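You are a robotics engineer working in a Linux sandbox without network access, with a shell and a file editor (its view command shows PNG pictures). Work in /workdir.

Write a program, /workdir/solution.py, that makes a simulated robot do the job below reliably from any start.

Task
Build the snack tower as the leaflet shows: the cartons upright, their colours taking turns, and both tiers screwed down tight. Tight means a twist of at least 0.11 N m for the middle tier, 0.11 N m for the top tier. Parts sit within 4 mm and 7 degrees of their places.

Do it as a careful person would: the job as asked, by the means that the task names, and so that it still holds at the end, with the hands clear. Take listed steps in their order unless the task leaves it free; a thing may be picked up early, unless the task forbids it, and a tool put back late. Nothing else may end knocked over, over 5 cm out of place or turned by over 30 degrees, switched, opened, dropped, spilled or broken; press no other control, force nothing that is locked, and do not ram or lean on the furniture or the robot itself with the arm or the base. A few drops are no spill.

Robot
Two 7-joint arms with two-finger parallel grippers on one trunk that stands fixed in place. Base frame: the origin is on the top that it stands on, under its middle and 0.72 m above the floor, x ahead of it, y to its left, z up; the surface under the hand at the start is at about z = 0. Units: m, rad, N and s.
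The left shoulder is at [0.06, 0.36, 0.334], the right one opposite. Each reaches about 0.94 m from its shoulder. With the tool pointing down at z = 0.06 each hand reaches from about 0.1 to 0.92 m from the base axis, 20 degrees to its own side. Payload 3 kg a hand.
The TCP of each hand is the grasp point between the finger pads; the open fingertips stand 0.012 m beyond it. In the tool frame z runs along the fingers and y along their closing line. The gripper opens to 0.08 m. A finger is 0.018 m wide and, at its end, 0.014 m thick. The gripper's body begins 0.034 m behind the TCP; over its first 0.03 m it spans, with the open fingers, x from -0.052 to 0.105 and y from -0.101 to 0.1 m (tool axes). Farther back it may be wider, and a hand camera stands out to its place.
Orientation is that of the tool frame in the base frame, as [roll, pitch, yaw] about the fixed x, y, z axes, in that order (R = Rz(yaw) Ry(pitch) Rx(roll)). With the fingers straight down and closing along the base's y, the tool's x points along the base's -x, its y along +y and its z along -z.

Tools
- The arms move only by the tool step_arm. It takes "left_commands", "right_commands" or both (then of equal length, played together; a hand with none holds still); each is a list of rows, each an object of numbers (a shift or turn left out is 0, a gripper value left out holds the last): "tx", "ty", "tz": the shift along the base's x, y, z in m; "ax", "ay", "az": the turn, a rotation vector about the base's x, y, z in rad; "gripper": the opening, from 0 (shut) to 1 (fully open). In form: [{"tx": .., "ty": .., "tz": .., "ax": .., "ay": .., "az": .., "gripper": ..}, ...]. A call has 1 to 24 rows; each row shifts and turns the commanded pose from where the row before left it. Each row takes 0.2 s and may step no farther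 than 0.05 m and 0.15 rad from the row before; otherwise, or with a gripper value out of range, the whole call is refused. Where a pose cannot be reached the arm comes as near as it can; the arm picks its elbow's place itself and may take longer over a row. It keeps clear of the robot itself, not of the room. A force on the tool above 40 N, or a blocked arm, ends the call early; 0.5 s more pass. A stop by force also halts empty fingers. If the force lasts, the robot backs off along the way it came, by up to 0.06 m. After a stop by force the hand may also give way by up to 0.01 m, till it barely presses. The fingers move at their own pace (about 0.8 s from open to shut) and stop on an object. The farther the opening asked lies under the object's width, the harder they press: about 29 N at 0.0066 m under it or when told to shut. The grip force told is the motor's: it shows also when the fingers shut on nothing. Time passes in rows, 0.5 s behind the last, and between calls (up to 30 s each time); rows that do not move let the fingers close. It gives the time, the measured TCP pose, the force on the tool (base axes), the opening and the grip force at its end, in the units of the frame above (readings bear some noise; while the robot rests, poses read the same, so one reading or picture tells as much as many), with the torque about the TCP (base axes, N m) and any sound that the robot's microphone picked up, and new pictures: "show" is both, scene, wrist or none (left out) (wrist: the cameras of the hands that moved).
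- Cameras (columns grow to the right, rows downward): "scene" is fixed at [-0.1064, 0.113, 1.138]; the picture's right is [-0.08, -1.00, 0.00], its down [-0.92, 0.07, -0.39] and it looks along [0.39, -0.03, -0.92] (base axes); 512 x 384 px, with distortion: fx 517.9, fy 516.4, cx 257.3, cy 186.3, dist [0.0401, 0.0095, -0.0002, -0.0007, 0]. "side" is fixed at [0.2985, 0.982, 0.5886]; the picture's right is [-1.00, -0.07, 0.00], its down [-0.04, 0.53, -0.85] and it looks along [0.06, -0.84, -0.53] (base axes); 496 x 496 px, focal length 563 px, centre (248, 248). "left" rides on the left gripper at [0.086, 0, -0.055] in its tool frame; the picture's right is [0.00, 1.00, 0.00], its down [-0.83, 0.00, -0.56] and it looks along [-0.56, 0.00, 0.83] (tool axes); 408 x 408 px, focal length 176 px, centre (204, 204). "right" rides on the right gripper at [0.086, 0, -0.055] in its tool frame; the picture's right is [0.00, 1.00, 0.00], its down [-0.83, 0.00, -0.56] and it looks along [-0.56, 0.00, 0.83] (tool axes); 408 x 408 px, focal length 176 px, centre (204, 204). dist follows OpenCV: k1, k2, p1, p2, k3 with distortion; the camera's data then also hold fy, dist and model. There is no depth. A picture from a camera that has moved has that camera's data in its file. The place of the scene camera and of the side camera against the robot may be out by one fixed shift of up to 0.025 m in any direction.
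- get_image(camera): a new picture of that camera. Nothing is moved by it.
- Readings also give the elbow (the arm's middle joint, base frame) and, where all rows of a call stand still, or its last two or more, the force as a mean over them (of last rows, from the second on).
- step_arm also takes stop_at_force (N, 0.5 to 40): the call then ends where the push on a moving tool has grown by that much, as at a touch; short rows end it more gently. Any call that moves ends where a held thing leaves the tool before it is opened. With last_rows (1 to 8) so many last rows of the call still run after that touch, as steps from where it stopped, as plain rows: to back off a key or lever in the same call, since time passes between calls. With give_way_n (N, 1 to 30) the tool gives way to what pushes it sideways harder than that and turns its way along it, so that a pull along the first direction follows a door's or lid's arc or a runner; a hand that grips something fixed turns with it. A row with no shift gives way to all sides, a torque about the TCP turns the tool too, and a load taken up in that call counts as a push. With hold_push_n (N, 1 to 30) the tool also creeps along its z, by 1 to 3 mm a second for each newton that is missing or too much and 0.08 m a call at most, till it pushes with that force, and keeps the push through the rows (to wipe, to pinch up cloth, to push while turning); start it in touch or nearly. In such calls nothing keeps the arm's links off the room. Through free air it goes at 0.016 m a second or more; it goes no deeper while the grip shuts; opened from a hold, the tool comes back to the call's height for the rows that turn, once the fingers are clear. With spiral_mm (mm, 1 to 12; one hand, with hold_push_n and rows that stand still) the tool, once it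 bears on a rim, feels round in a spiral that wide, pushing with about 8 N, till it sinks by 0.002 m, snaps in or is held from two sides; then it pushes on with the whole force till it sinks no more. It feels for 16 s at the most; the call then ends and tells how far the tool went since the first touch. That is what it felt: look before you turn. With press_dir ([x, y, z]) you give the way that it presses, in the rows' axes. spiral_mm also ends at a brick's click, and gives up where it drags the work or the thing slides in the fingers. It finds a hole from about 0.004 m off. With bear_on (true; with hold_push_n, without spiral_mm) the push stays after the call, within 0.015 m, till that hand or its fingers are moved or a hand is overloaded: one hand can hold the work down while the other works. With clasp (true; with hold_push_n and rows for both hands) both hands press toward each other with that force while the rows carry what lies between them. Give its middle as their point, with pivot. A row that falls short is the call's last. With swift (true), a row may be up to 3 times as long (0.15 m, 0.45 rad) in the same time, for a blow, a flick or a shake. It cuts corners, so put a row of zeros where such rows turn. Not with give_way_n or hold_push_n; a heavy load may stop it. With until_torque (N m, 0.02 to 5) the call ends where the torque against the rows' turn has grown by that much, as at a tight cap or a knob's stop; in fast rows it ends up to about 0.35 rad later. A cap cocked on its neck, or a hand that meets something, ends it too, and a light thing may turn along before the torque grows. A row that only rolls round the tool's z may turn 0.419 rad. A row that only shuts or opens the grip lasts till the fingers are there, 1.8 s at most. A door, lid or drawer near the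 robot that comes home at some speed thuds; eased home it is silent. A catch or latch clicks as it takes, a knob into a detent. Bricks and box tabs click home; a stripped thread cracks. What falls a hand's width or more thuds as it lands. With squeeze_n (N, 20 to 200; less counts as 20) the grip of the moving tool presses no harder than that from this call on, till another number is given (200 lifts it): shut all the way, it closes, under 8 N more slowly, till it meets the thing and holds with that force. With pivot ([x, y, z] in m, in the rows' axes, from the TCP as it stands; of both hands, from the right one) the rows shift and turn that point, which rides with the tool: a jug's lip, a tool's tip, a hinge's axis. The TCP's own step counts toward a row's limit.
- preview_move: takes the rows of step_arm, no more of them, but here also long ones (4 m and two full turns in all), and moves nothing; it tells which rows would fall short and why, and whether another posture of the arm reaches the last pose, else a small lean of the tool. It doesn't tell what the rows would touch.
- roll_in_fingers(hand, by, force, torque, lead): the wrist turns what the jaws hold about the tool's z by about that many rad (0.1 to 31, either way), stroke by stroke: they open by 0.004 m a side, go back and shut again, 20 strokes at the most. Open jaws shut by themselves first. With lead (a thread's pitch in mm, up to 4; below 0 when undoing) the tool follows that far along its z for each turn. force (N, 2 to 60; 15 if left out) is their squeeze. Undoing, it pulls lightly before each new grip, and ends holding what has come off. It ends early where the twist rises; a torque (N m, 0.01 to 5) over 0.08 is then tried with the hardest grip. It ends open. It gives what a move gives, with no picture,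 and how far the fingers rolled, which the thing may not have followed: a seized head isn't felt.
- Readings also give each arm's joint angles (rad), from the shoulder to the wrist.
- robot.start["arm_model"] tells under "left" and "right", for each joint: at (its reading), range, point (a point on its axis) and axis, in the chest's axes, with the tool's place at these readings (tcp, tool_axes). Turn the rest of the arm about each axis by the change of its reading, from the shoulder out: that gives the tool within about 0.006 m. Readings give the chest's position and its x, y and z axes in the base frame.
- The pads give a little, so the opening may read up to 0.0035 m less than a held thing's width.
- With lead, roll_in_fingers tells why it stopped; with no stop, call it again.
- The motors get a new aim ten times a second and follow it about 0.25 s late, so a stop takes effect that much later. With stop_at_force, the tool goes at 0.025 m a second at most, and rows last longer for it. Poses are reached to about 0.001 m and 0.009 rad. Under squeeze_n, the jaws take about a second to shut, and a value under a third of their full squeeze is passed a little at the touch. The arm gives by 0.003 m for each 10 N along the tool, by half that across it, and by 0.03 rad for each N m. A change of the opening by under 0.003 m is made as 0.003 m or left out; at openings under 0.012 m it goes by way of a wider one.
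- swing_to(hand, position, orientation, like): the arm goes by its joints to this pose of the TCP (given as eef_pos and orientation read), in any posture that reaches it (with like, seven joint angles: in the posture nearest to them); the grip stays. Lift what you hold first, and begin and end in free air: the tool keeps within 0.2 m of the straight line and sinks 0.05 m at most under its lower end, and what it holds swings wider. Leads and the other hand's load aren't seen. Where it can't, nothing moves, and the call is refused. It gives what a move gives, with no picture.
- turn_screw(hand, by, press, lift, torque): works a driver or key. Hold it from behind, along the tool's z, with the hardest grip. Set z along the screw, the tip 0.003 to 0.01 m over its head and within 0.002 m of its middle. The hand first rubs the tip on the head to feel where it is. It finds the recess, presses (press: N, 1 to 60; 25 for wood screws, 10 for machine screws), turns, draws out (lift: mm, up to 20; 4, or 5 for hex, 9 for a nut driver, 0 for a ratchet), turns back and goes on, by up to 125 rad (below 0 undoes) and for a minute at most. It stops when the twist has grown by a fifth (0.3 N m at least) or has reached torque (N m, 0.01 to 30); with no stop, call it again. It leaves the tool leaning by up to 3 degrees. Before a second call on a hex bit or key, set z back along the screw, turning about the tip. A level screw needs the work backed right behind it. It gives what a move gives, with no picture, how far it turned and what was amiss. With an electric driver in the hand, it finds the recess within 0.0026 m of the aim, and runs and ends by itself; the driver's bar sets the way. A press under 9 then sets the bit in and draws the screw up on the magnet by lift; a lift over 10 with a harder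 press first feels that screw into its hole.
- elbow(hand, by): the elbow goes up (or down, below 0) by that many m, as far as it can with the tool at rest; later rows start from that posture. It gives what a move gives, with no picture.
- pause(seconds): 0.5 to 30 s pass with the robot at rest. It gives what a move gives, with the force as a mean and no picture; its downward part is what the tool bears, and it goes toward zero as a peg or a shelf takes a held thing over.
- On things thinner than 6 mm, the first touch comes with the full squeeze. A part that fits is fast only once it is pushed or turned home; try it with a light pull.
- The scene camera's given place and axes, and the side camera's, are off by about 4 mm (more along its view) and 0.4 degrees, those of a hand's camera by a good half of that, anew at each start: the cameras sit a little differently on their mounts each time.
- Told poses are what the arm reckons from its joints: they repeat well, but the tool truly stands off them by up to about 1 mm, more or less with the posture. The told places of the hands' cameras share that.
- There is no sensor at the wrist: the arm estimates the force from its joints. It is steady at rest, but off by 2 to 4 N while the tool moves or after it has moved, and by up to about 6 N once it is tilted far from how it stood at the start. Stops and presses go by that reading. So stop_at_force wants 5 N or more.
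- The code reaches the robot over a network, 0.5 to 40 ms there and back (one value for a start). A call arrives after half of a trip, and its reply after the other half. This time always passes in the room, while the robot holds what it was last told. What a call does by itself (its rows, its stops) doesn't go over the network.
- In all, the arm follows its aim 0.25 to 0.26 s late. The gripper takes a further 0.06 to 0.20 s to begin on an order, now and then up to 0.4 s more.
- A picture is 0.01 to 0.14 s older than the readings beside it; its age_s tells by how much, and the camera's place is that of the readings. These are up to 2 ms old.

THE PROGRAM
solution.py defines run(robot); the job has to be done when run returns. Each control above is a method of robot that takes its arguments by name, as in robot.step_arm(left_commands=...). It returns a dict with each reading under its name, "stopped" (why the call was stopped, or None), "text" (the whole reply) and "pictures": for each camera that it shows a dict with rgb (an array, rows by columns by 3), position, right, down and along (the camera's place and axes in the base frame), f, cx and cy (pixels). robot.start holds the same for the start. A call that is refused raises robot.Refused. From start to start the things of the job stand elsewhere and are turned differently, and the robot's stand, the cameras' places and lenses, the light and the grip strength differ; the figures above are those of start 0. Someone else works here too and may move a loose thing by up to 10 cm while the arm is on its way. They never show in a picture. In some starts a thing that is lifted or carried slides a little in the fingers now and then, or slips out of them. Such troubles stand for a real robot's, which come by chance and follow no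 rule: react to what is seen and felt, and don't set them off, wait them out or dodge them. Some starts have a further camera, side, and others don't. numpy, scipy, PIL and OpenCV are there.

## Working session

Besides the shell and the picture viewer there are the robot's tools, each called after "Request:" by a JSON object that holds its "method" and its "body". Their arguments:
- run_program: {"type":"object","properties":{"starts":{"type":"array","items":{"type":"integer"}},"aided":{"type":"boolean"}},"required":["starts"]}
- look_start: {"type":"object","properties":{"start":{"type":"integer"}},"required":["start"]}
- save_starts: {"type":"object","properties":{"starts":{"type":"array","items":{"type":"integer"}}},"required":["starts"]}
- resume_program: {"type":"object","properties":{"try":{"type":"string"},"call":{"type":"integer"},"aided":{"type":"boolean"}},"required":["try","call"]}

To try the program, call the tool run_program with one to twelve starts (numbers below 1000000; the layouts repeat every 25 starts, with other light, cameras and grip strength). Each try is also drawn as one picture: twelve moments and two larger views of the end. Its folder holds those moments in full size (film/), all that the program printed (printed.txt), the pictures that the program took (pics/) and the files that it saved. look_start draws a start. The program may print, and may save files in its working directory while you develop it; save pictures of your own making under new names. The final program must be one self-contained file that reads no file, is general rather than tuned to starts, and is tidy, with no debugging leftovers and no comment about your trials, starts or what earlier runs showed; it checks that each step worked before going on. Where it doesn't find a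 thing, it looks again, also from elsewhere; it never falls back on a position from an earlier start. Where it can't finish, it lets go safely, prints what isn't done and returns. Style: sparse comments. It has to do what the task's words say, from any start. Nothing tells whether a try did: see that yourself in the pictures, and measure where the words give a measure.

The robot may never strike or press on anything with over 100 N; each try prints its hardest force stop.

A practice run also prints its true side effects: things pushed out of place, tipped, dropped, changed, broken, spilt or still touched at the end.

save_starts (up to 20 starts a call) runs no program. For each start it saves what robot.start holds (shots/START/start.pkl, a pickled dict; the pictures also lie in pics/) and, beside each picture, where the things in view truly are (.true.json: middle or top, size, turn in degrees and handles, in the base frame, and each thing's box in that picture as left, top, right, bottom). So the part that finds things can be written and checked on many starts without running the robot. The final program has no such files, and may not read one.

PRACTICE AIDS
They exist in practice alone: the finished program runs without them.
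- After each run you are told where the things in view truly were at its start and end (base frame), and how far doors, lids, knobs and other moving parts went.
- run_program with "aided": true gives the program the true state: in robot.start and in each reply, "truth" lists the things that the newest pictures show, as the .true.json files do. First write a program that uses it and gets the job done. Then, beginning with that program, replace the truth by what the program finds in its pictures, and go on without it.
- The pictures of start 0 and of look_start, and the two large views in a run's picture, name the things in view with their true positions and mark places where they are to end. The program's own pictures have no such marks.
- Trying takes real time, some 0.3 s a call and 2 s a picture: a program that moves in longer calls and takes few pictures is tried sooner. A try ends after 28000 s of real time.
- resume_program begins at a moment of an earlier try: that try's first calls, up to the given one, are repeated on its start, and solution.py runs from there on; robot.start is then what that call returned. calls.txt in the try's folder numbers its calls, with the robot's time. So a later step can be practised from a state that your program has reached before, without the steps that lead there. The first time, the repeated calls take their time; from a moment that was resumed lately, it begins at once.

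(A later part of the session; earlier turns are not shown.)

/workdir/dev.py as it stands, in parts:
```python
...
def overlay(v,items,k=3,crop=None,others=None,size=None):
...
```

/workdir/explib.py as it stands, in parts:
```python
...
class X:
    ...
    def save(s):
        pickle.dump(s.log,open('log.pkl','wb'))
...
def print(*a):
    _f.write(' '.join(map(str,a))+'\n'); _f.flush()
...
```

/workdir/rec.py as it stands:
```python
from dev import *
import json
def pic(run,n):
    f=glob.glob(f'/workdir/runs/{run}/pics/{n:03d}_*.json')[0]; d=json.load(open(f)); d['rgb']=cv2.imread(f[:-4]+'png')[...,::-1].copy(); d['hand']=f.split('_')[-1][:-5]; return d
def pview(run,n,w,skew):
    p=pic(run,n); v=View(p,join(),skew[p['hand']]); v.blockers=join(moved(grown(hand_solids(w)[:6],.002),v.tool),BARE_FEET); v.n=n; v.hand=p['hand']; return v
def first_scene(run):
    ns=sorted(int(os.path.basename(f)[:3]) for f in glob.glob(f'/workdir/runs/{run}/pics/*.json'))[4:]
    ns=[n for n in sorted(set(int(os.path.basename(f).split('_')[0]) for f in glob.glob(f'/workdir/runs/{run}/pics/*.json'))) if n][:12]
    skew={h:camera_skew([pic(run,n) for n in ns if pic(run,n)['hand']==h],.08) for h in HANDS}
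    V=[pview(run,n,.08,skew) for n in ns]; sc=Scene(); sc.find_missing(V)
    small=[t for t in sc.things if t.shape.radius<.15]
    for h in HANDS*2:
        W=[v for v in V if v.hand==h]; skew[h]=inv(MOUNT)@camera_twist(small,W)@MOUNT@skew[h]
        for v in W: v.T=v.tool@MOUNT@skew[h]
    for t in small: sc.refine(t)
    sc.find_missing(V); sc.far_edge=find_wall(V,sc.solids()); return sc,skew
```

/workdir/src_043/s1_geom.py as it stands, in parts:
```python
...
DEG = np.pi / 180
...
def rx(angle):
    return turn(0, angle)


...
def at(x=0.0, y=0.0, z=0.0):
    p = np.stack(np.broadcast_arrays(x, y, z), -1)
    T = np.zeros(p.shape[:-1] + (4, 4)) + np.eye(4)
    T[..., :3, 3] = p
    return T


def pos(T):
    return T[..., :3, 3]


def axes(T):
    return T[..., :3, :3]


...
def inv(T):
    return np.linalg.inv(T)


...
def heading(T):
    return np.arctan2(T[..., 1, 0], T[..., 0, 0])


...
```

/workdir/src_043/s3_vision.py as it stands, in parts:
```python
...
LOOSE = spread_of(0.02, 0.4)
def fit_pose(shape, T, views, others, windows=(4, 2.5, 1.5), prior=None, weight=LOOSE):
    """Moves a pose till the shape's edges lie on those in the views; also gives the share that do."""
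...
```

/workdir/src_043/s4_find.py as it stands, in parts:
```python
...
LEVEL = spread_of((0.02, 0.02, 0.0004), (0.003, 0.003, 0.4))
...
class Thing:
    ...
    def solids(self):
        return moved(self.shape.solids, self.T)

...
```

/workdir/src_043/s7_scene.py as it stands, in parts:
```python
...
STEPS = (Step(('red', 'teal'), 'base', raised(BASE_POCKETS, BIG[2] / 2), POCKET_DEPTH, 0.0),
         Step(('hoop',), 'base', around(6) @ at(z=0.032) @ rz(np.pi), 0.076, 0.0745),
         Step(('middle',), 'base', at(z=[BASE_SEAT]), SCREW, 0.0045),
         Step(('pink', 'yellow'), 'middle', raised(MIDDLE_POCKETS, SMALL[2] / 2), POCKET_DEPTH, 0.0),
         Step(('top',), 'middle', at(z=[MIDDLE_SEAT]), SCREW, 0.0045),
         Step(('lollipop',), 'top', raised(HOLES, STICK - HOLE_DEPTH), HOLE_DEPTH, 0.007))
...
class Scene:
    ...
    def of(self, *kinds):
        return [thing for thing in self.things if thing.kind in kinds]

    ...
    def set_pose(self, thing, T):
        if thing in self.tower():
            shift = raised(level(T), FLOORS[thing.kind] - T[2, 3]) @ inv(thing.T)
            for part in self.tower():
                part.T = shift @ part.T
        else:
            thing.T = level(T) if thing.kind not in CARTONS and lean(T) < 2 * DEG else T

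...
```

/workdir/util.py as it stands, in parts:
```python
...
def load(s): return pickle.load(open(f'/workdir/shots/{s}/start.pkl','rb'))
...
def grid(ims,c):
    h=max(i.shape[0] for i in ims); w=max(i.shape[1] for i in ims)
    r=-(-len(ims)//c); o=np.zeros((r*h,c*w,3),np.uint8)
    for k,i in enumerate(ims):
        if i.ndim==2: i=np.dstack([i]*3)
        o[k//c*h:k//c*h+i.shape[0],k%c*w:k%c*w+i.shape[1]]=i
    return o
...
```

View /workdir/v/a.png

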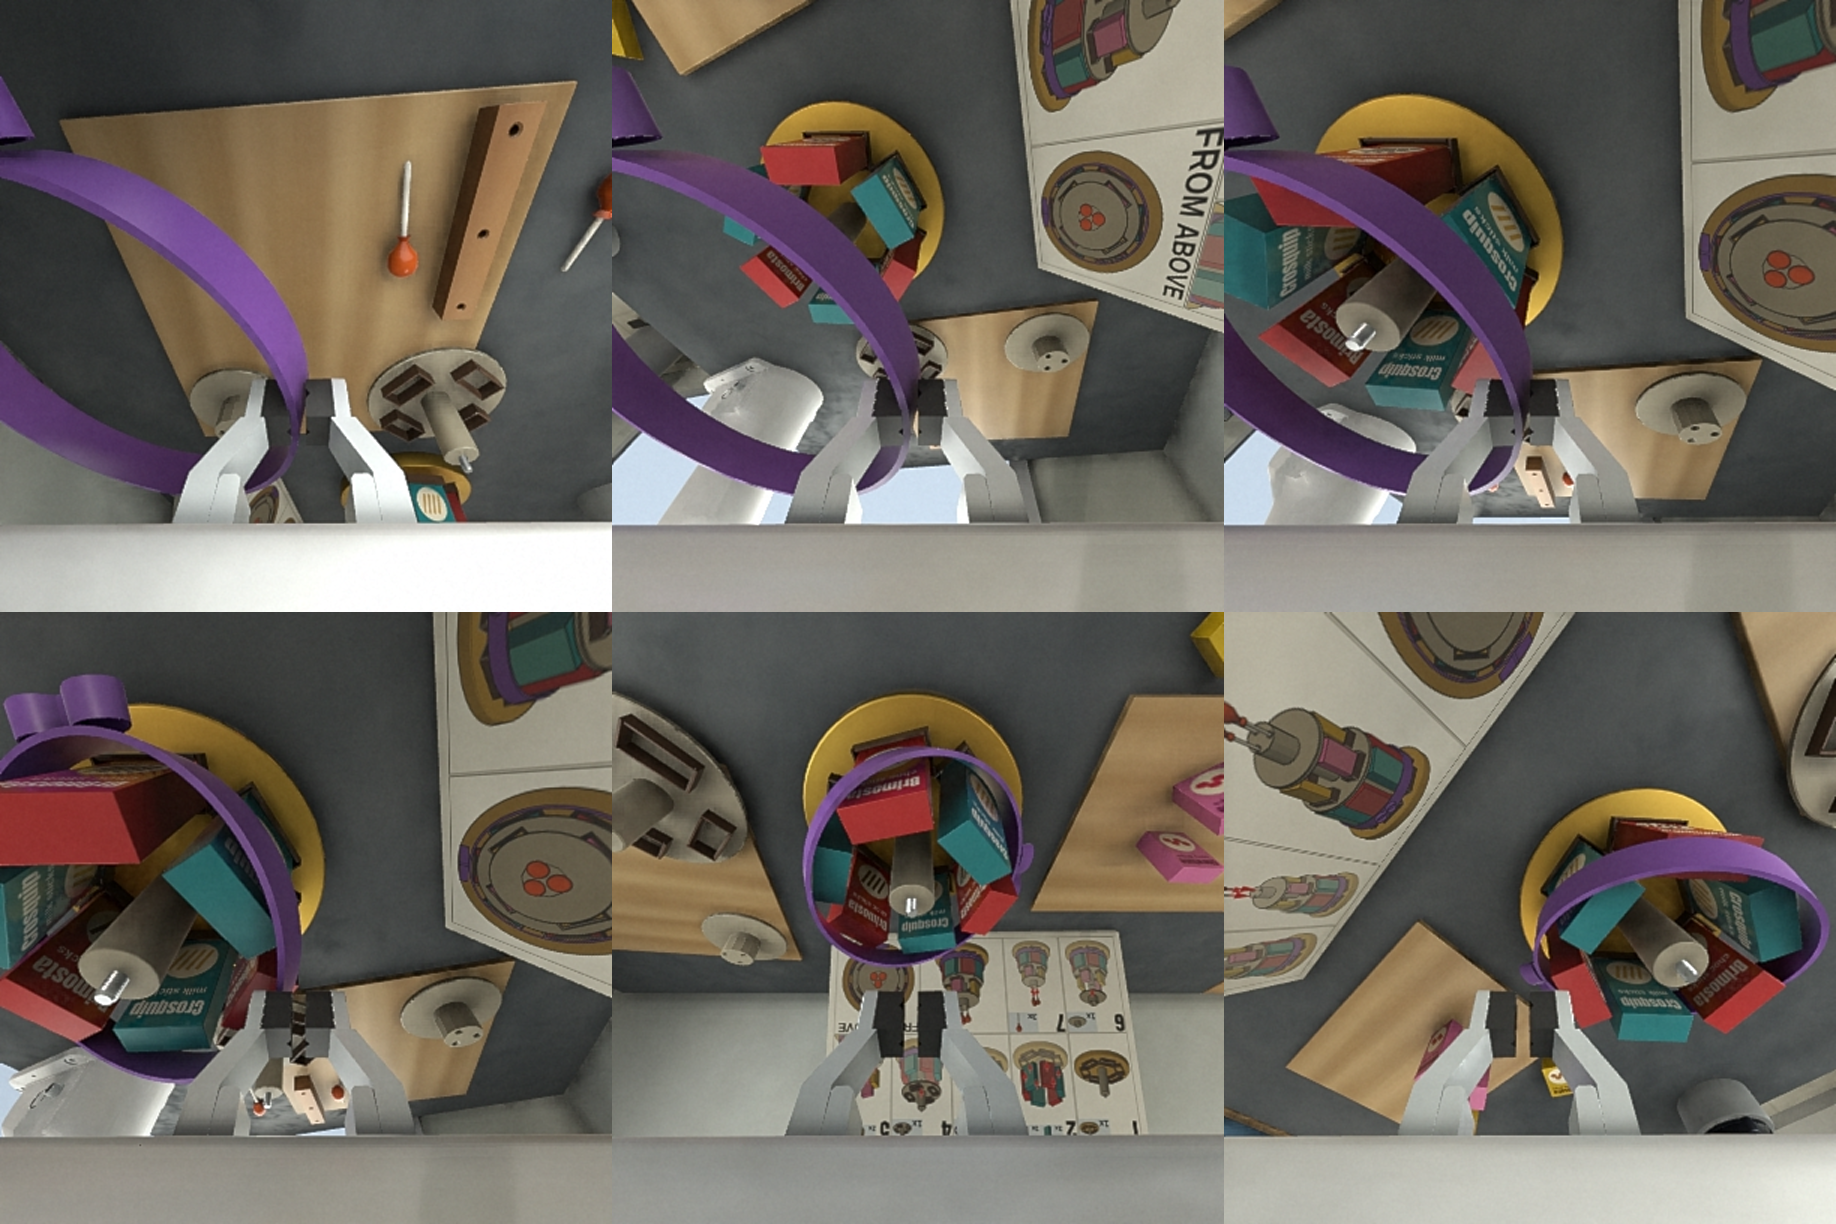

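```bash
cd /workdir; export OMP_NUM_THREADS=1; cat > d702.py <<'E'
from rec import *
run='043_start702'
if not os.path.exists('/tmp/s702.pkl'):
    sc,skew=first_scene(run); pickle.dump(([(t.kind,t.T) for t in sc.things],skew,sc.far_edge),open('/tmp/s702.pkl','wb'))
L,skew,fe=pickle.load(open('/tmp/s702.pkl','rb'))
for k,T in L: print(k,pos(T),heading(T)/DEG)
E
time python d702.py; sed -n 1,175p src/s6_plan.py; sed -n '/^class Thing/,/^def /p' src/s4_find.py
```

```text
base [ 0.3419 -0.0956  0.    ] 102.1394735199639
hoop [ 0.5058 -0.512   0.0088] -10.00788921200974
middle [ 0.3145 -0.3186  0.0083] 42.47697508446328
top [ 0.5248 -0.3428  0.0087] -96.83085354387168
holder [ 0.3051 -0.5059  0.0086] -6.65962323998317
parts board [ 0.4238 -0.432   0.0001] -6.401586886878833
carton board [ 0.3587  0.2023 -0.0013] 0.018570308851958154
leaflet [ 0.5212 -0.0085  0.0012] 1.037104867024272
teal [0.3318 0.3087 0.0516] 32.67583470714013
teal [0.4899 0.4231 0.0228] 15.898159412262636
teal [0.2607 0.1437 0.0516] 86.1944412491278
red [0.4374 0.2749 0.0515] 68.93145678877679
red [0.3405 0.0743 0.052 ] 27.922465922934474
red [0.5066 0.0758 0.0389] 82.17677520916457
pink [0.3034 0.1455 0.0355] 124.71386023671718
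pink [0.3597 0.1494 0.0355] 87.84096012620729
yellow [0.2501 0.2489 0.0356] 83.54027023350778
yellow [0.2055 0.1074 0.0075] -120.00672477707545
lollipop [ 0.2116 -0.516   0.0115] -94.2962629618225
lollipop [ 0.3547 -0.4882  0.0219] 84.66683242480774
side table [ 0.3931  0.5077 -0.0026] 0.164773197919506
lollipop [ 0.1472 -0.5224  0.0136] -110.90377881363199


# ---------------------------------------------------------------- grasps

# The tool's pose in a thing's frame, the width held, the extra opening needed to get there, and how poor the hold is.
GRASP = np.dtype([('T', float, (4, 4)), ('width', float), ('spare', float), ('cost', float)])
FROM_PAD = DOWN @ at(z=-0.003)
PICK_PLAY, PUT_PLAY, PUSH_PLAY = (0.003, 0.008), (0.0025, 0.0045), (0.004,)
HOOP_BITE = 0.018
PAD_POINTS = np.stack(mesh(np.linspace(-0.0075, 0.0075, 6), [0], np.linspace(-0.0045, 0.0105, 6)), 1)


def grasp_rows(kind, T, width, cost, spare=0.0):
    rows = np.zeros(len(T), GRASP)
    rows['T'], rows['width'], rows['spare'], rows['cost'] = T, width, spare, cost
    rows = rows[rows['cost'] < 4]
    return rows[clearance(moved(hand_solids(width)[6:], rows['T']), SHAPES[kind].solids) > 0.007]


def carton_grasps(kind):
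    found = []
    for frame in (np.eye(4), rz(np.pi / 2), rx(np.pi / 2), rx(-np.pi / 2)):
        half = np.abs(CARTONS[kind] @ axes(frame)) / 2
        if half[1] > 0.03:
            continue
        spots = [h - np.array([0.011, 0.006] if h > 0.015 else [0.006, 0.002]) for h in half[::2]]
        x, z, pitch = mesh(*[np.r_[0, s, -s] for s in spots], np.arange(-180, 180, 10) * DEG)
        local = at(x, 0, z) @ ry(pitch) @ FROM_PAD
        bearing = np.clip((half - np.abs(apply(local, PAD_POINTS))).min(2) / 0.003 + 0.5, 0, 1).mean(1)
        T = frame @ local
        found.append(grasp_rows(kind, T, 2 * half[1], 2 * (1 - bearing) + 9 * (bearing < 0.5) + 15 * np.abs(x)))
    return np.concatenate(found)


def post_grasps(kind, width, heights):
    z, pitch = mesh(heights, np.arange(-50, 51, 10) * DEG)
    return grasp_rows(kind, at(z=z) @ ry(pitch) @ FROM_PAD, width, np.abs(pitch) + 50 * (z - heights[0]))


def hoop_grasps():
    """By the wall; where the hoop hangs aslant on the cartons, the hand has to lean outward to keep clear of them."""
    yaw, out, pitch, flip = mesh(np.arange(-150, 151, 15) * DEG, np.array([0, 14, 26]) * DEG,
                                 np.arange(-30, 31, 15) * DEG, [0, np.pi])
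    T = rz(yaw) @ at(0, HOOP_RADIUS, 0.014) @ rx(-out) @ ry(pitch) @ rz(flip) @ FROM_PAD
    cost = 4 * np.abs(pitch) + 4 * out + 1.5 * np.abs(np.cos(3 * yaw)) + 0.5 * np.abs(np.sin(yaw))
    return grasp_rows('hoop', T, 0.002, cost, HOOP_BITE * out)


def squared_up(grasp):
    """A grasp of the hoop as it is once the pads have shut on the wall."""
    shut = grasp.copy()
    shut['T'], shut['spare'] = dipped(grasp['T'], grasp['T'], np.eye(4), grasp['spare'] / HOOP_BITE), 0
    return shut


def dipped(T, tool, hoop, angle):
    """A pose turned about its own origin so that the hoop's side away from the tool goes down."""
    return nudged(T, np.r_[0, 0, 0, angle * unit(cross(hoop[:3, 2], pos(hoop - tool)))])


def lollipop_grasps(T, ground, others):
    """By the head or by the stick; fingers that come askew open wider and turn it as they shut, which needs room."""
    def from_above(spot, lowest):
        yaw, pitch, low = mesh(np.arange(0, 360, 6) * DEG, np.arange(-60, 61, 10) * DEG, lowest)
        rise = 0.009 * (np.cos(pitch) + np.abs(np.sin(pitch))) + low
        G = inv(T) @ at(*spot) @ at(z=rise) @ rz(yaw) @ ry(pitch) @ FROM_PAD
        return G, np.arcsin(np.minimum(np.abs(G[:, 2, 1]), 0.99)), rise

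    G, skew, rise = from_above(pos(T), np.array([0.003, 0.0055, 0.0092]) - HEAD)
    neck = np.maximum((0.009 * np.sin(skew) + 0.004) / np.cos(skew) - HEAD, 0)
    costs = 3 * np.sin(skew) ** 2 + (rise / 0.0055) ** 2 + 9 * (skew > 0.96) + 9 * (rise > 0.0077)
    found = [grasp_rows('lollipop', G, 2 * HEAD, costs, 2 * neck)]
    for along, low in ((0.034, -0.0037), (0.046, -0.0025), (0.056, -0.001)):
        spot = pos(T @ at(z=-along))
        G, skew, _ = from_above(spot, [max(low, ground(spot) + 0.0018 - spot[2])])
        costs = 30 * along + skew ** 2 + 9 * (skew > 1.1) + 9 * (np.abs(G[:, 2, 2]) > 0.75)
        rows = grasp_rows('lollipop', G, 0.0036, costs, 0.02 * np.tan(skew))
        swivel = (heading(T @ rows['T']) - pointing(T) + np.pi / 2) % np.pi - np.pi / 2
        turned = at(*spot + 0.003 * UP) @ rz(swivel) @ at(*-spot) @ T
        rows['cost'] += 3 * (clearance(moved(SHAPES['lollipop'].solids, turned), others, 0) < -0.004)
        rows = rows[clearance(hand_at(T @ rows['T'], rows['width']), others, 0.001) > 0.0008]
        widths = [rows['width'] + rows['spare'] + 2 * play for play in PICK_PLAY]
        found.append(rows[clearance(join(*[hand_at(rows['T'], w) for w in widths]),
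                                    SHAPES['lollipop'].solids[:2]) > 0.001])
    return np.concatenate(found)


def unsure(grasps):
    """Which grasps of a lollipop leave it open where the stick points."""
    return (grasps['spare'] > 0.001) | (grasps['width'] < HEAD)


def roller_poses(T, face):
    """Shut fingertips on a lollipop's head: their end or its edge lies in a plane, trailing along that one's x."""
    yaw, tilt = mesh(np.arange(4) * np.pi / 2, np.arange(-45, 46, 15) * DEG)
    across = np.where(np.cos(2 * yaw) > 0, 0.012, 0.009)
    tips = at(*pos(T)) @ face @ at(z=HEAD + 0.0015) @ rx(tilt) @ at(across - 0.019, across * np.sign(tilt))
    return grasp_rows('lollipop', inv(T) @ tips @ rz(yaw) @ DOWN @ at(z=-0.012),
                      0, 100 * across + np.abs(tilt), -2 * PUSH_PLAY[0])


def presser_poses(carton, spot):
    """Shut fingertips with their lowest edge over a spot."""
    side, tilt, yaw = mesh(np.arange(0, 360, 30) * DEG, np.arange(10, 56, 15) * DEG, [0, np.pi])
    tips = at(*spot + 0.0015 * UP) @ rz(side) @ ry(tilt) @ at(-0.009)
    return grasp_rows(carton.kind, inv(carton.T) @ tips @ rz(yaw) @ DOWN @ at(z=-0.012), 0, tilt, -2 * PUSH_PLAY[0])


def pusher_poses(thing, way, ground):
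    """Shut fingers behind a thing, in the form of grasps."""
    leans = np.array([0, 20, -20, 40, -40]) * DEG
    yaw, pitch, roll, high, behind = mesh(np.arange(4) * np.pi / 2, leans, leans, [0.004, 0.0115], [0.014, 0.02, 0.028])
    T = at(*pos(thing.T)) @ way @ at(-extent(thing.solids[:1], way[None, None, :3, 0])[0, 0] - behind)
    T = T @ rz(yaw) @ ry(pitch) @ rx(roll) @ DOWN @ at(z=-0.008)
    corners = np.stack(mesh([-0.009, 0.009], [-0.0145, 0.0145], [0.012]), 1)
    T = raised(T, ground + high - apply(T, corners)[..., 2].min(1))
    touching = clearance(moved(hand_solids(0)[:6], T), thing.solids) < 0.003
    cost = 30 * behind + 60 * high + 0.5 * (np.abs(pitch) + np.abs(roll)) + 9 * touching
    return grasp_rows(thing.kind, inv(thing.T) @ T, 0, cost, -2 * PUSH_PLAY[0])


GRASPS = {kind: carton_grasps(kind) for kind in CARTONS}
GRASPS.update(middle=post_grasps('middle', 0.03, [0.051]),
              top=post_grasps('top', 0.04, [0.023, 0.028]), hoop=hoop_grasps())


def alike(kind, poses):
    """Poses together with all those in which the thing looks the same."""
    count = {'hoop': 1, 'middle': 12, 'top': 12, 'lollipop': 24}.get(kind, 2)
    return (poses[..., None, :, :] @ around(count)).reshape(-1, 4, 4)


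# ---------------------------------------------------------------- planning

HOVER = 0.09
# The hoop goes out of round in a squeeze, so it is carried canted in a gap between the pads.
HOOP_GAP, CANT = 0.005, 14 * DEG
SHUT_HAND = join(hand_solids(0)[:6], grown(hand_solids(0)[6:], 0.003))


def hand_at(T, width):
    """The hand's solids, with some room to spare round its body, for poses and openings."""
    solids = moved(SHUT_HAND, T)
    spread = (T[..., :3, 1] * np.asarray(width)[..., None] / 2)[..., None, :]
    solids['T'][..., :3, :3, 3] += spread
    solids['T'][..., 3:6, :3, 3] -= spread
    return solids


def room_solids(far_edge, left_edge):
    return join(block((-1, 1), (-1.5, 1.5), (-0.2, 0)), block((far_edge - 0.02, 1), (-1.5, 1.5), (0, 1.5)), POLE,
                block((-1, far_edge - 0.14), (left_edge + 0.015, 1.5), (0, 0.042)),
                block((-1, 1), (-1.5, left_edge - TABLE_WIDTH), (0, 1.5)))


class Space:
    """What one arm has to keep clear of."""

    def __init__(self, hand, solids, other_q=PARKED):
        self.hand = hand
        other_arm = grown(arm_solids(OTHER[hand], other_q[None], SHUT_HAND)[0], 0.02)
        self.solids = join(solids, other_arm, FOOT[OTHER[hand]], ball(pos(SHOULDER[OTHER[hand]]), 0.125))
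        self.bare = join(solids, other_arm, BARE_FEET)

    def room(self, q, carried, limit=0.02):
        arm, load = np.split(arm_solids(self.hand, q, carried), [len(LINK_BALLS) + len(SHUT_HAND)], 1)
        arm['grow'][:, :len(LINK_BALLS)] += 0.006
        pairs = (arm[:, 8:], self.solids), (arm[:, FIRST_FOREARM_BALL:], FOOT[self.hand]), (load, self.bare)
        return np.min([clearance(moving, fixed, limit) for moving, fixed in pairs if moving.size], 0)

    def line(self, q, goal, carried):
        """The posture after a straight move to a pose, if the arm can make it without a touch."""
        path = follow(self.hand, q, goal)
        return path[-1] if path is not None and self.room(path[1:], carried, 0.002).min() > 0.0005 else None

class Thing:
    def __init__(self, kind, T, quality=1.0, views=()):
        self.kind, self.shape, self.T, self.quality = kind, SHAPES[kind], T, quality
        self.views, self.doubted, self.seated, self.tight = list(views), False, False, kind not in TIERS
        self.right_way_up, self.turned, self.times_set_aside, self.false_alarms = 0.0, 0.0, 0, 0

    @property
    def solids(self):
        return moved(self.shape.solids, self.T)

    def lose(self, shift=(0, 0, 0)):
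        """Marks it as one that has to be found afresh, about so far from where it was."""
        self.T, self.doubted, self.views, self.right_way_up = at(*shift) @ self.T, True, [], 0.0


def solids_of(things):
real	0m13.938s
user	0m13.640s
sys	0m0.330s
```

```bash
cd /workdir; sed -n 175,345p src/s6_plan.py; sed -n 100,175p src/s2_models.py
```

```text
    def way_up(self, T, load, height):
        """A lift, which draws the load away from a wall or an arm's foot that it lies against."""
        lifts = at(*(height * UP + 0.018 * np.vstack([0 * UP, around(12)[:, :3, 0]])).T)
        room = clearance(moved(load, lifts @ T), self.bare[self.bare['half'][:, 2] > 0.15], 0.025)
        return lifts[0 if room[0] > 0.004 else room.argmax()]

    def swings(self, a, b, carried, least):
        q = np.linspace(a, b, int(np.abs((b - a) * [1, 1, 1, 1, 0.5, 0.5, 0.3]).max() / 0.04) + 3)
        return self.room(q[1:-1], carried, least + 0.001).min() >= least

    def hover(self, q, carried):
        """A posture above this one that a single swing joins to it, or None."""
        T = tool_at(self.hand, q)
        away = at(*0.05 * unit(min((pos(T - shoulder) * (1, 1, 0) for shoulder in SHOULDER.values()), key=norm)))
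        goals = raised(T, HOVER), raised(T, HOVER / 3) @ at(z=-HOVER), away @ raised(T, HOVER)
        for above in sorted((eased(self.hand, q, goal) for goal in goals), key=lambda above: above[1] - q[1] > 0.25):
            ways = np.linspace(0, offset(tool_at(self.hand, above), T), 12)[1:]
            swept = moved(carried, np.array([nudged(T, way) for way in ways]))
            if clearance(swept, self.bare, 0.003).min() > 0.002 and self.swings(q, above, carried, 0.002):
                if self.room(above[None], carried)[0] > 0.008:
                    return above
        return None

    def retreats(self, q):
        T = tool_at(self.hand, q)
        home = unit(pos(SHOULDER[self.hand] - T) * (0.5, 1, 0))
        shifts = 0.06 * UP, 0.14 * UP, 0.24 * UP, 0.06 * UP + 0.13 * home, (0, 0.12 * np.sign(home[1]), 0)
        folded = np.r_[q[0], READY[1:6], q[6]], np.r_[q[0], PARKED[1:4], q[4:]], np.r_[PARKED[:4], q[4:]]
        return [eased(self.hand, q, at(*shift) @ T) for shift in shifts] + list(folded)

    def effort(self, way):
        """Short ways are best, with the hand low and the elbow not far back."""
        length, height = (np.abs(np.diff(way, axis=0)).max(1) + 0.5).sum(), tool_at(self.hand, way)[:, 2, 3].max()
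        return length + 4 * height + 10 * np.maximum(PARKED[1] - way[:, 1], 0).sum()

    def route(self, start, end, carried):
        """Postures to swing through from one to another, or None."""
        room = self.room(np.array([start, end]), carried, 0.023).min()
        least = room - min(0.003, abs(room) / 2)
        if self.swings(start, end, carried, least):
            return [end]
        vias = [self.retreats(q) for q in (start, (start + end) / 2, end)]
        ways = [[start] + [q for q in way if q is not None] + [end]
                for way in itertools.product(*[[None] + v for v in vias])]
        ways.sort(key=lambda way: self.effort(np.array(way)))
        for margin in (least, min(least, 0.004)):
            known = {}
            for way in ways:
                for a, b in zip(way, way[1:]):
                    if (id(a), id(b)) not in known:
                        known[id(a), id(b)] = self.swings(a, b, carried, margin)
                    if not known[id(a), id(b)]:
                        break
                else:
                    return way[1:]
        return None


class Visit:
    """A hand at a thing: the thing's pose, the grasp, the play beside each pad and the arm's postures."""

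    def __init__(self, hand, kind, T, grasp, play):
        self.hand, self.kind, self.T, self.grasp = hand, kind, T, grasp
        self.opening = grasp['width'] + grasp['spare'] + 2 * play
        self.tool, self.load = T @ grasp['T'], moved(SHAPES[kind].solids, inv(grasp['T']))
        self.lift = 0.04 if kind == 'lollipop' and lean(T) < 0.3 else 0.026 + 0.15 * lean(T) * (kind == 'hoop')
        backs = np.arange(0.015, 0.051, 0.005)
        free = clearance(moved(block((-0.01, 0.01), (-0.03, 0.03), (-0.03, 0.012)), at(z=-backs)), self.load) > 0.004
        self.back = at(z=-backs[free.argmax() if free.any() else -1])
        self.q = self.up = self.empty_hover = self.laden_hover = self.cost = None

    def reach(self, space):
        """Looks for a posture from which the arm can leave, both with the thing and without."""
        T, fingers = self.tool, hand_at(np.eye(4), self.opening)
        options = postures(self.hand, T)[:30]
        options = options[space.room(options, fingers[6:], 0.003) > 0.001] if len(options) else options
        for _ in range(3):
            if not len(options):
                break
            self.q, options = options[0], options[np.abs(options - options[0]).max(1) > 0.4]
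            self.up = space.way_up(T, self.load, self.lift)
            ends = space.line(self.q, T @ self.back, fingers), space.line(self.q, self.up @ T, fingers)
            if self.kind == 'hoop':
                ends += space.line(self.q, dipped(raised(T, 0.01), T, self.T, -CANT), hand_at(np.eye(4), 0)[6:]),
            if all(end is not None for end in ends):
                self.empty_hover = space.hover(ends[0], fingers)
                self.laden_hover = space.hover(ends[1], join(fingers, self.load))
                if self.empty_hover is not None and self.laden_hover is not None:
                    return True
        return False


class Station:
    """The costs of holding a thing at some poses, by hand, pose and grasp; checked only as far as needed."""

    def __init__(self, kind, grasps, poses, solids, plays, costs, mishaps):
        self.kind, self.grasps, self.poses, self.plays = kind, grasps, poses, plays
        self.solids = join(solids, *FOOT.values())
        self.spaces = [Space(hand, solids) for hand in HANDS]
        along = apply(placed(poses, 0), grasps['T'][:, :3, 2])
        tilt = np.arccos(np.clip(-along[..., 2], -1, 1))
        wrist = apply(poses, pos(grasps['T'])) - FLANGE[2, 3] * along
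        reach = np.array([norm(wrist - pos(SHOULDER[hand])) for hand in HANDS])
        self.cost = 0.6 * tilt ** 2 + 6 * (reach - 0.48) ** 2 + 8 * np.maximum(0.32 - reach, 0) + costs
        for hand, tool in mishaps:
            cameras = apply(poses, pos(grasps['T'] @ MOUNT))
            away = norm(wrist - pos(tool @ inv(FLANGE))) + norm(cameras - pos(tool @ MOUNT))
            self.cost[HANDS.index(hand)] += np.exp(-(away / 0.1) ** 2)
        self.cost[(tilt > 95 * DEG) | (reach < 0.16) | (reach > 0.79)] = np.inf
        self.play, self.visits = np.zeros(tilt.shape), {}
        self.best = self.cost.min(1)

    def fit_hand(self, p, g):
        tools, width = self.poses[p] @ self.grasps['T'][g], self.grasps['width'][g] + self.grasps['spare'][g]
        room = np.zeros((len(self.plays), len(p)))
        for k, play in enumerate(self.plays):
            wanted = room[k - 1] >= self.plays[k - 1] if k else np.ones(len(p), bool)
            room[k, wanted] = clearance(hand_at(tools[wanted], width[wanted] + 2 * play), self.solids, min(play, 0.005))
        self.play[p, g], room = np.array(self.plays)[room.argmax(0)], room.max(0)
        self.cost[:, p, g] += np.where(room < 0.0008, np.inf, 2 * (np.maximum(0.004 - room, 0) / 0.003) ** 2)
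        self.best[:, np.unique(g)] = self.cost[:, :, np.unique(g)].min(1)

    def fit_arm(self, h, p, g):
        visit = self.visits[h, p, g] = Visit(HANDS[h], self.kind, self.poses[p], self.grasps[g], self.play[p, g])
        self.cost[h, p, g] += max(awkwardness(visit.q) - 1, 0) if visit.reach(self.spaces[h]) else np.inf
        visit.cost, self.best[h, g] = self.cost[h, p, g], self.cost[h, :, g].min()

    def settled(self, h, g, elsewhere):
        """Checks the most promising visit with this hand and grasp a step further; gives it once it has passed."""
        p = self.cost[h, :, g].argmin()
        if not self.play[p, g]:
            near = np.union1d(np.argsort((self.best + elsewhere).min(0))[:300], [g])
            total = np.where(self.play[:, near] > 0, np.inf, (self.cost[:, :, near] + elsewhere[:, None, near]).min(0))
            total[p, near == g] = -1
            order = np.argsort(total, axis=None)[:min(300, np.isfinite(total).sum())]
            self.fit_hand(order // len(near), near[order % len(near)])
            return None
        if (h, p, g) not in self.visits:
            self.fit_arm(h, p, g)
        return self.visits[h, p, g] if np.isfinite(self.cost[h, p, g]) else None

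    def ban(self, T):
        self.cost[:, (np.abs(self.poses[:, :3, 2:] - T[:3, 2:]) < 0.001).all((1, 2))] = np.inf
        self.best = self.cost.min(1)


class InHand:
    """Stands in for the station of a thing that is held already, and for the visit there."""
    cost = 0.0

    def __init__(self, hand, grasps):
        self.grasps, self.best = grasps, np.where(np.array(HANDS)[:, None] == hand, np.zeros(len(grasps)), np.inf)

    def settled(self, *_):
        return self


Move = namedtuple('Move', 'thing start end cost purpose stroke', defaults=['aside', None])


def best_move(thing, source, target, most=np.inf, checks=1000):
    """The cheapest pair of visits that takes a thing from one station to another."""
    move = None
    for count in range(checks):
        total = source.best + target.best + source.grasps['cost']
        h, g = np.unravel_index(total.argmin(), total.shape)
        if not total[h, g] < (move.cost - 0.01 * count if move else most):
            break
        start = source.settled(h, g, target.best + source.grasps['cost'])
        end = start and target.settled(h, g, source.best + source.grasps['cost'])
def squashed(shape, grasp, share):
    """A soft shape pressed to a share of its size along the closing line of a grasp."""
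    out, press = copy.deepcopy(shape), grasp @ np.diag([1, share, 1, 1]) @ inv(grasp)
    out.edges['p'], out.solids['T'][:, :3, 3] = apply(press, shape.edges['p']), apply(press, pos(shape.solids['T']))
    return out


BIG, SMALL = np.array([0.048, 0.022, 0.088]), np.array([0.038, 0.017, 0.056])
CARTONS = {'red': BIG, 'teal': BIG, 'pink': SMALL, 'yellow': SMALL}
TIERS = ('middle', 'top')
BASE_POCKETS = around(6) @ at(0, 0.061, 0.020)
MIDDLE_POCKETS = around(4) @ at(0, 0.048, 0.0045)
POCKET_DEPTH, HOLE_DEPTH = 0.012, 0.020
BASE_SEAT, MIDDLE_SEAT, SCREW = 0.112, 0.066, 0.012
HOLES = around(3) @ at(0, 0.0135, 0.035)
HOOP_RADIUS, HOOP_HEIGHT = 0.080, 0.022
HEAD, STICK = 0.0107, 0.0655
BOARD = 0.008

SHAPES = {name: Shape(box(at(), size, name)) for name, size in CARTONS.items()}
SHAPES['base'] = Shape(drum(0.097, 0.001, 0.018, 'yellow'), drum(0.093, 0, 0.020),
                       box(BASE_POCKETS @ at(z=0.0055), (0.0548, 0.0283, 0.011), 'brown'),
                       drum(0.016, 0.020, BASE_SEAT, 'beige'), drum(0.004, BASE_SEAT, BASE_SEAT + SCREW))
SHAPES['middle'] = Shape(drum(0.072, 0.0035, 0.0045, 'beige'), drum(0.066, 0, 0.004),
                         box(MIDDLE_POCKETS @ at(z=0.0059), (0.0451, 0.024, 0.0118), 'brown'),
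                         drum(0.0147, 0.0045, 0.065, 'beige'), drum(0.004, 0.065, MIDDLE_SEAT + SCREW))
SHAPES['top'] = Shape(drum(0.056, 0.0035, 0.0045, 'beige'), drum(0.050, 0, 0.004), drum(0.020, 0.0045, 0.035, 'beige'),
                      drum(0.0023, -0.0014, -0.0013, 'brown', HOLES))
SHAPES['lollipop'] = Shape(ball((0, 0, 0), HEAD, 'orange'), drum(0.0072, -0.014, -0.004), drum(0.0045, -0.024, -0.014),
                           drum(0.0018, 0.0012 - STICK, -0.022, 'white'), step=0.002)
# The wrapper's outline: radius and height of points on it, and the way out from each.
WRAPPER = np.array([(9.3, 5.3, 0.9, 0.5), (10.7, 0, 1, 0), (9.8, -5, 1, -0.3), (8.2, -8, 0.9, -0.5),
                    (6.6, -10, 0.8, -0.6), (4.2, -13, 0.8, -0.6), (3, -15.5, 1, 0), (3.7, -17.3, 1, 0.3),
                    (4.4, -19, 1, 0.3), (2, -20.5, 0, -1)]) / 1000
SHAPES['holder'] = Shape(box(at(z=0.01), (0.0237, 0.14, 0.02), 'plain'),
                         drum(0.0026, 0.0186, 0.0187, 'brown', at(y=np.array([-0.057, 0, 0.057]))))
SHAPES['hoop'] = hoop_shape()
SHAPES['carton board'] = Shape(box(at(z=BOARD / 2), (0.22, 0.29, BOARD), 'wood'), step=0.012)
SHAPES['parts board'] = Shape(box(at(z=BOARD / 2), (0.30, 0.33, BOARD), 'wood'), step=0.012)
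SHAPES['side table'] = Shape(block((-0.2, 0.2), (0, 0.5), (-0.001, 0), 'wood'), step=0.012)
SHAPES['side table'].edges = SHAPES['side table'].edges[SHAPES['side table'].edges['p'][:, 1] < 0.001]
SHAPES['leaflet'] = Shape(block((0, 0.02), (-0.21, 0.21), (-0.001, 0), 'paper'),
                          box(ry(-60 * DEG) @ at(0.15, 0, -0.001), (0.30, 0.42, 0.002), 'paper'), step=0.01)
TABLE_WIDTH = 1.218
```

```bash
cd /workdir; export OMP_NUM_THREADS=1; cat > d702.py <<'E'
from rec import *
run='043_start702'
L,skew,fe=pickle.load(open('/tmp/s702.pkl','rb'))
sc=Scene(); sc.far_edge=fe
sc.things=[Thing(k,T) for k,T in L if k not in('red','teal','hoop')]
base=sc.of('base')[0]
seats=base.T@STEPS[0].seats
k0=np.argmax(seats[:,0,3])
for i,s in enumerate(seats):
    t=Thing('teal' if (i-k0)%2==0 else 'red',s); t.seated=True; sc.things.append(t)
C=sc.things[-6:]
def rel(T,s):
    e=inv(s)@T; return np.round(pos(e)*1000,1),np.round(Rotation.from_matrix(axes(e)).as_rotvec()/DEG,1)
if __name__=='__main__':
    V=[pview(run,n,.034,skew) for n in (367,369,380,385,399,401,403,405)]
    T,q=fit_pose(base.shape,base.T,V,sc.solids(base),(7,4,2.5,1.5),weight=LEVEL); print('base',rel(T,base.T),q)
    sc.set_pose(base,T)
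    for t in C:
        s=t.T
        best=max((fit_pose(t.shape,s@at(z=-.044)@rx(a*DEG)@at(z=.044),V,sc.solids(t),(5,4,2.5,1.5),weight=LOOSE) for a in (0,10)),key=lambda f:f[1])
        print(t.kind,pos(s),rel(best[0],s),best[1]); t.T=best[0]
    ims=[]
    for n,w in ((357,.038),(360,.038),(371,.038),(373,.038)):
        v=pview(run,n,w,skew); ims.append(overlay(v,[(t.shape,t.T) for t in C+[base]],2,others=sc.solids()))
        print(n,rel(v.tool,C[k0].T), axes(inv(C[k0].T)@v.tool)[:,2], axes(v.tool)[:,2])
    save('a',grid(ims,2))
E
time python d702.py
```

```text
base (array([ 0. , -0.6, -0.6]), array([-0. , -0. ,  0.1])) 0.7723565665393561
red [ 0.2828 -0.1084  0.064 ] (array([ 0.7, -0.8,  0. ]), array([-0.2, -1.2, -0.5])) 0.7874060761458115
teal [ 0.3238 -0.1535  0.064 ] (array([ 0. ,  0.1, -0.1]), array([-0. ,  0.2,  0.4])) 0.8112254487245146
red [ 0.3834 -0.1407  0.064 ] (array([-0.8,  0.5, -0. ]), array([-0.1,  0.2, -0.6])) 0.7426868208371428
teal [ 0.4021 -0.0826  0.064 ] (array([ -0.8, -10. ,   1.2]), array([14.9,  0.6, -0.3])) 0.856690517862781
red [ 0.3611 -0.0374  0.064 ] (array([ 0.9, -1.6, -0.2]), array([-1.5, -0.2, -0.1])) 0.7574554517729357
teal [ 0.3015 -0.0503  0.064 ] (array([ 0.6,  0.4, -0. ]), array([ 0.2, -0.1, -0.5])) 0.8619912229476556
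357 (array([-32.6,  38.3, 145.3]), array([ -1.4, 144.7, -17.8])) [ 0.5594 -0.2164 -0.8001] [ 0.1115 -0.5393 -0.8347]
360 (array([-28.5,  13.9,  60.2]), array([ -5.2, 148.3, -19.7])) [ 0.508  -0.2255 -0.8313] [ 0.1    -0.4888 -0.8666]
371 (array([ 29.2,  37.9, 146.4]), array([160.4,  -5.4, -43.8])) [-0.5083 -0.2098 -0.8352] [-0.095   0.5086 -0.8557]
373 (array([29.5, 14.6, 59.7]), array([159.5,  -5.4, -41.9])) [-0.4915 -0.2335 -0.839 ] [-0.1129  0.4877 -0.8657]
real	0m1.272s
user	0m1.144s
sys	0m0.060s
```

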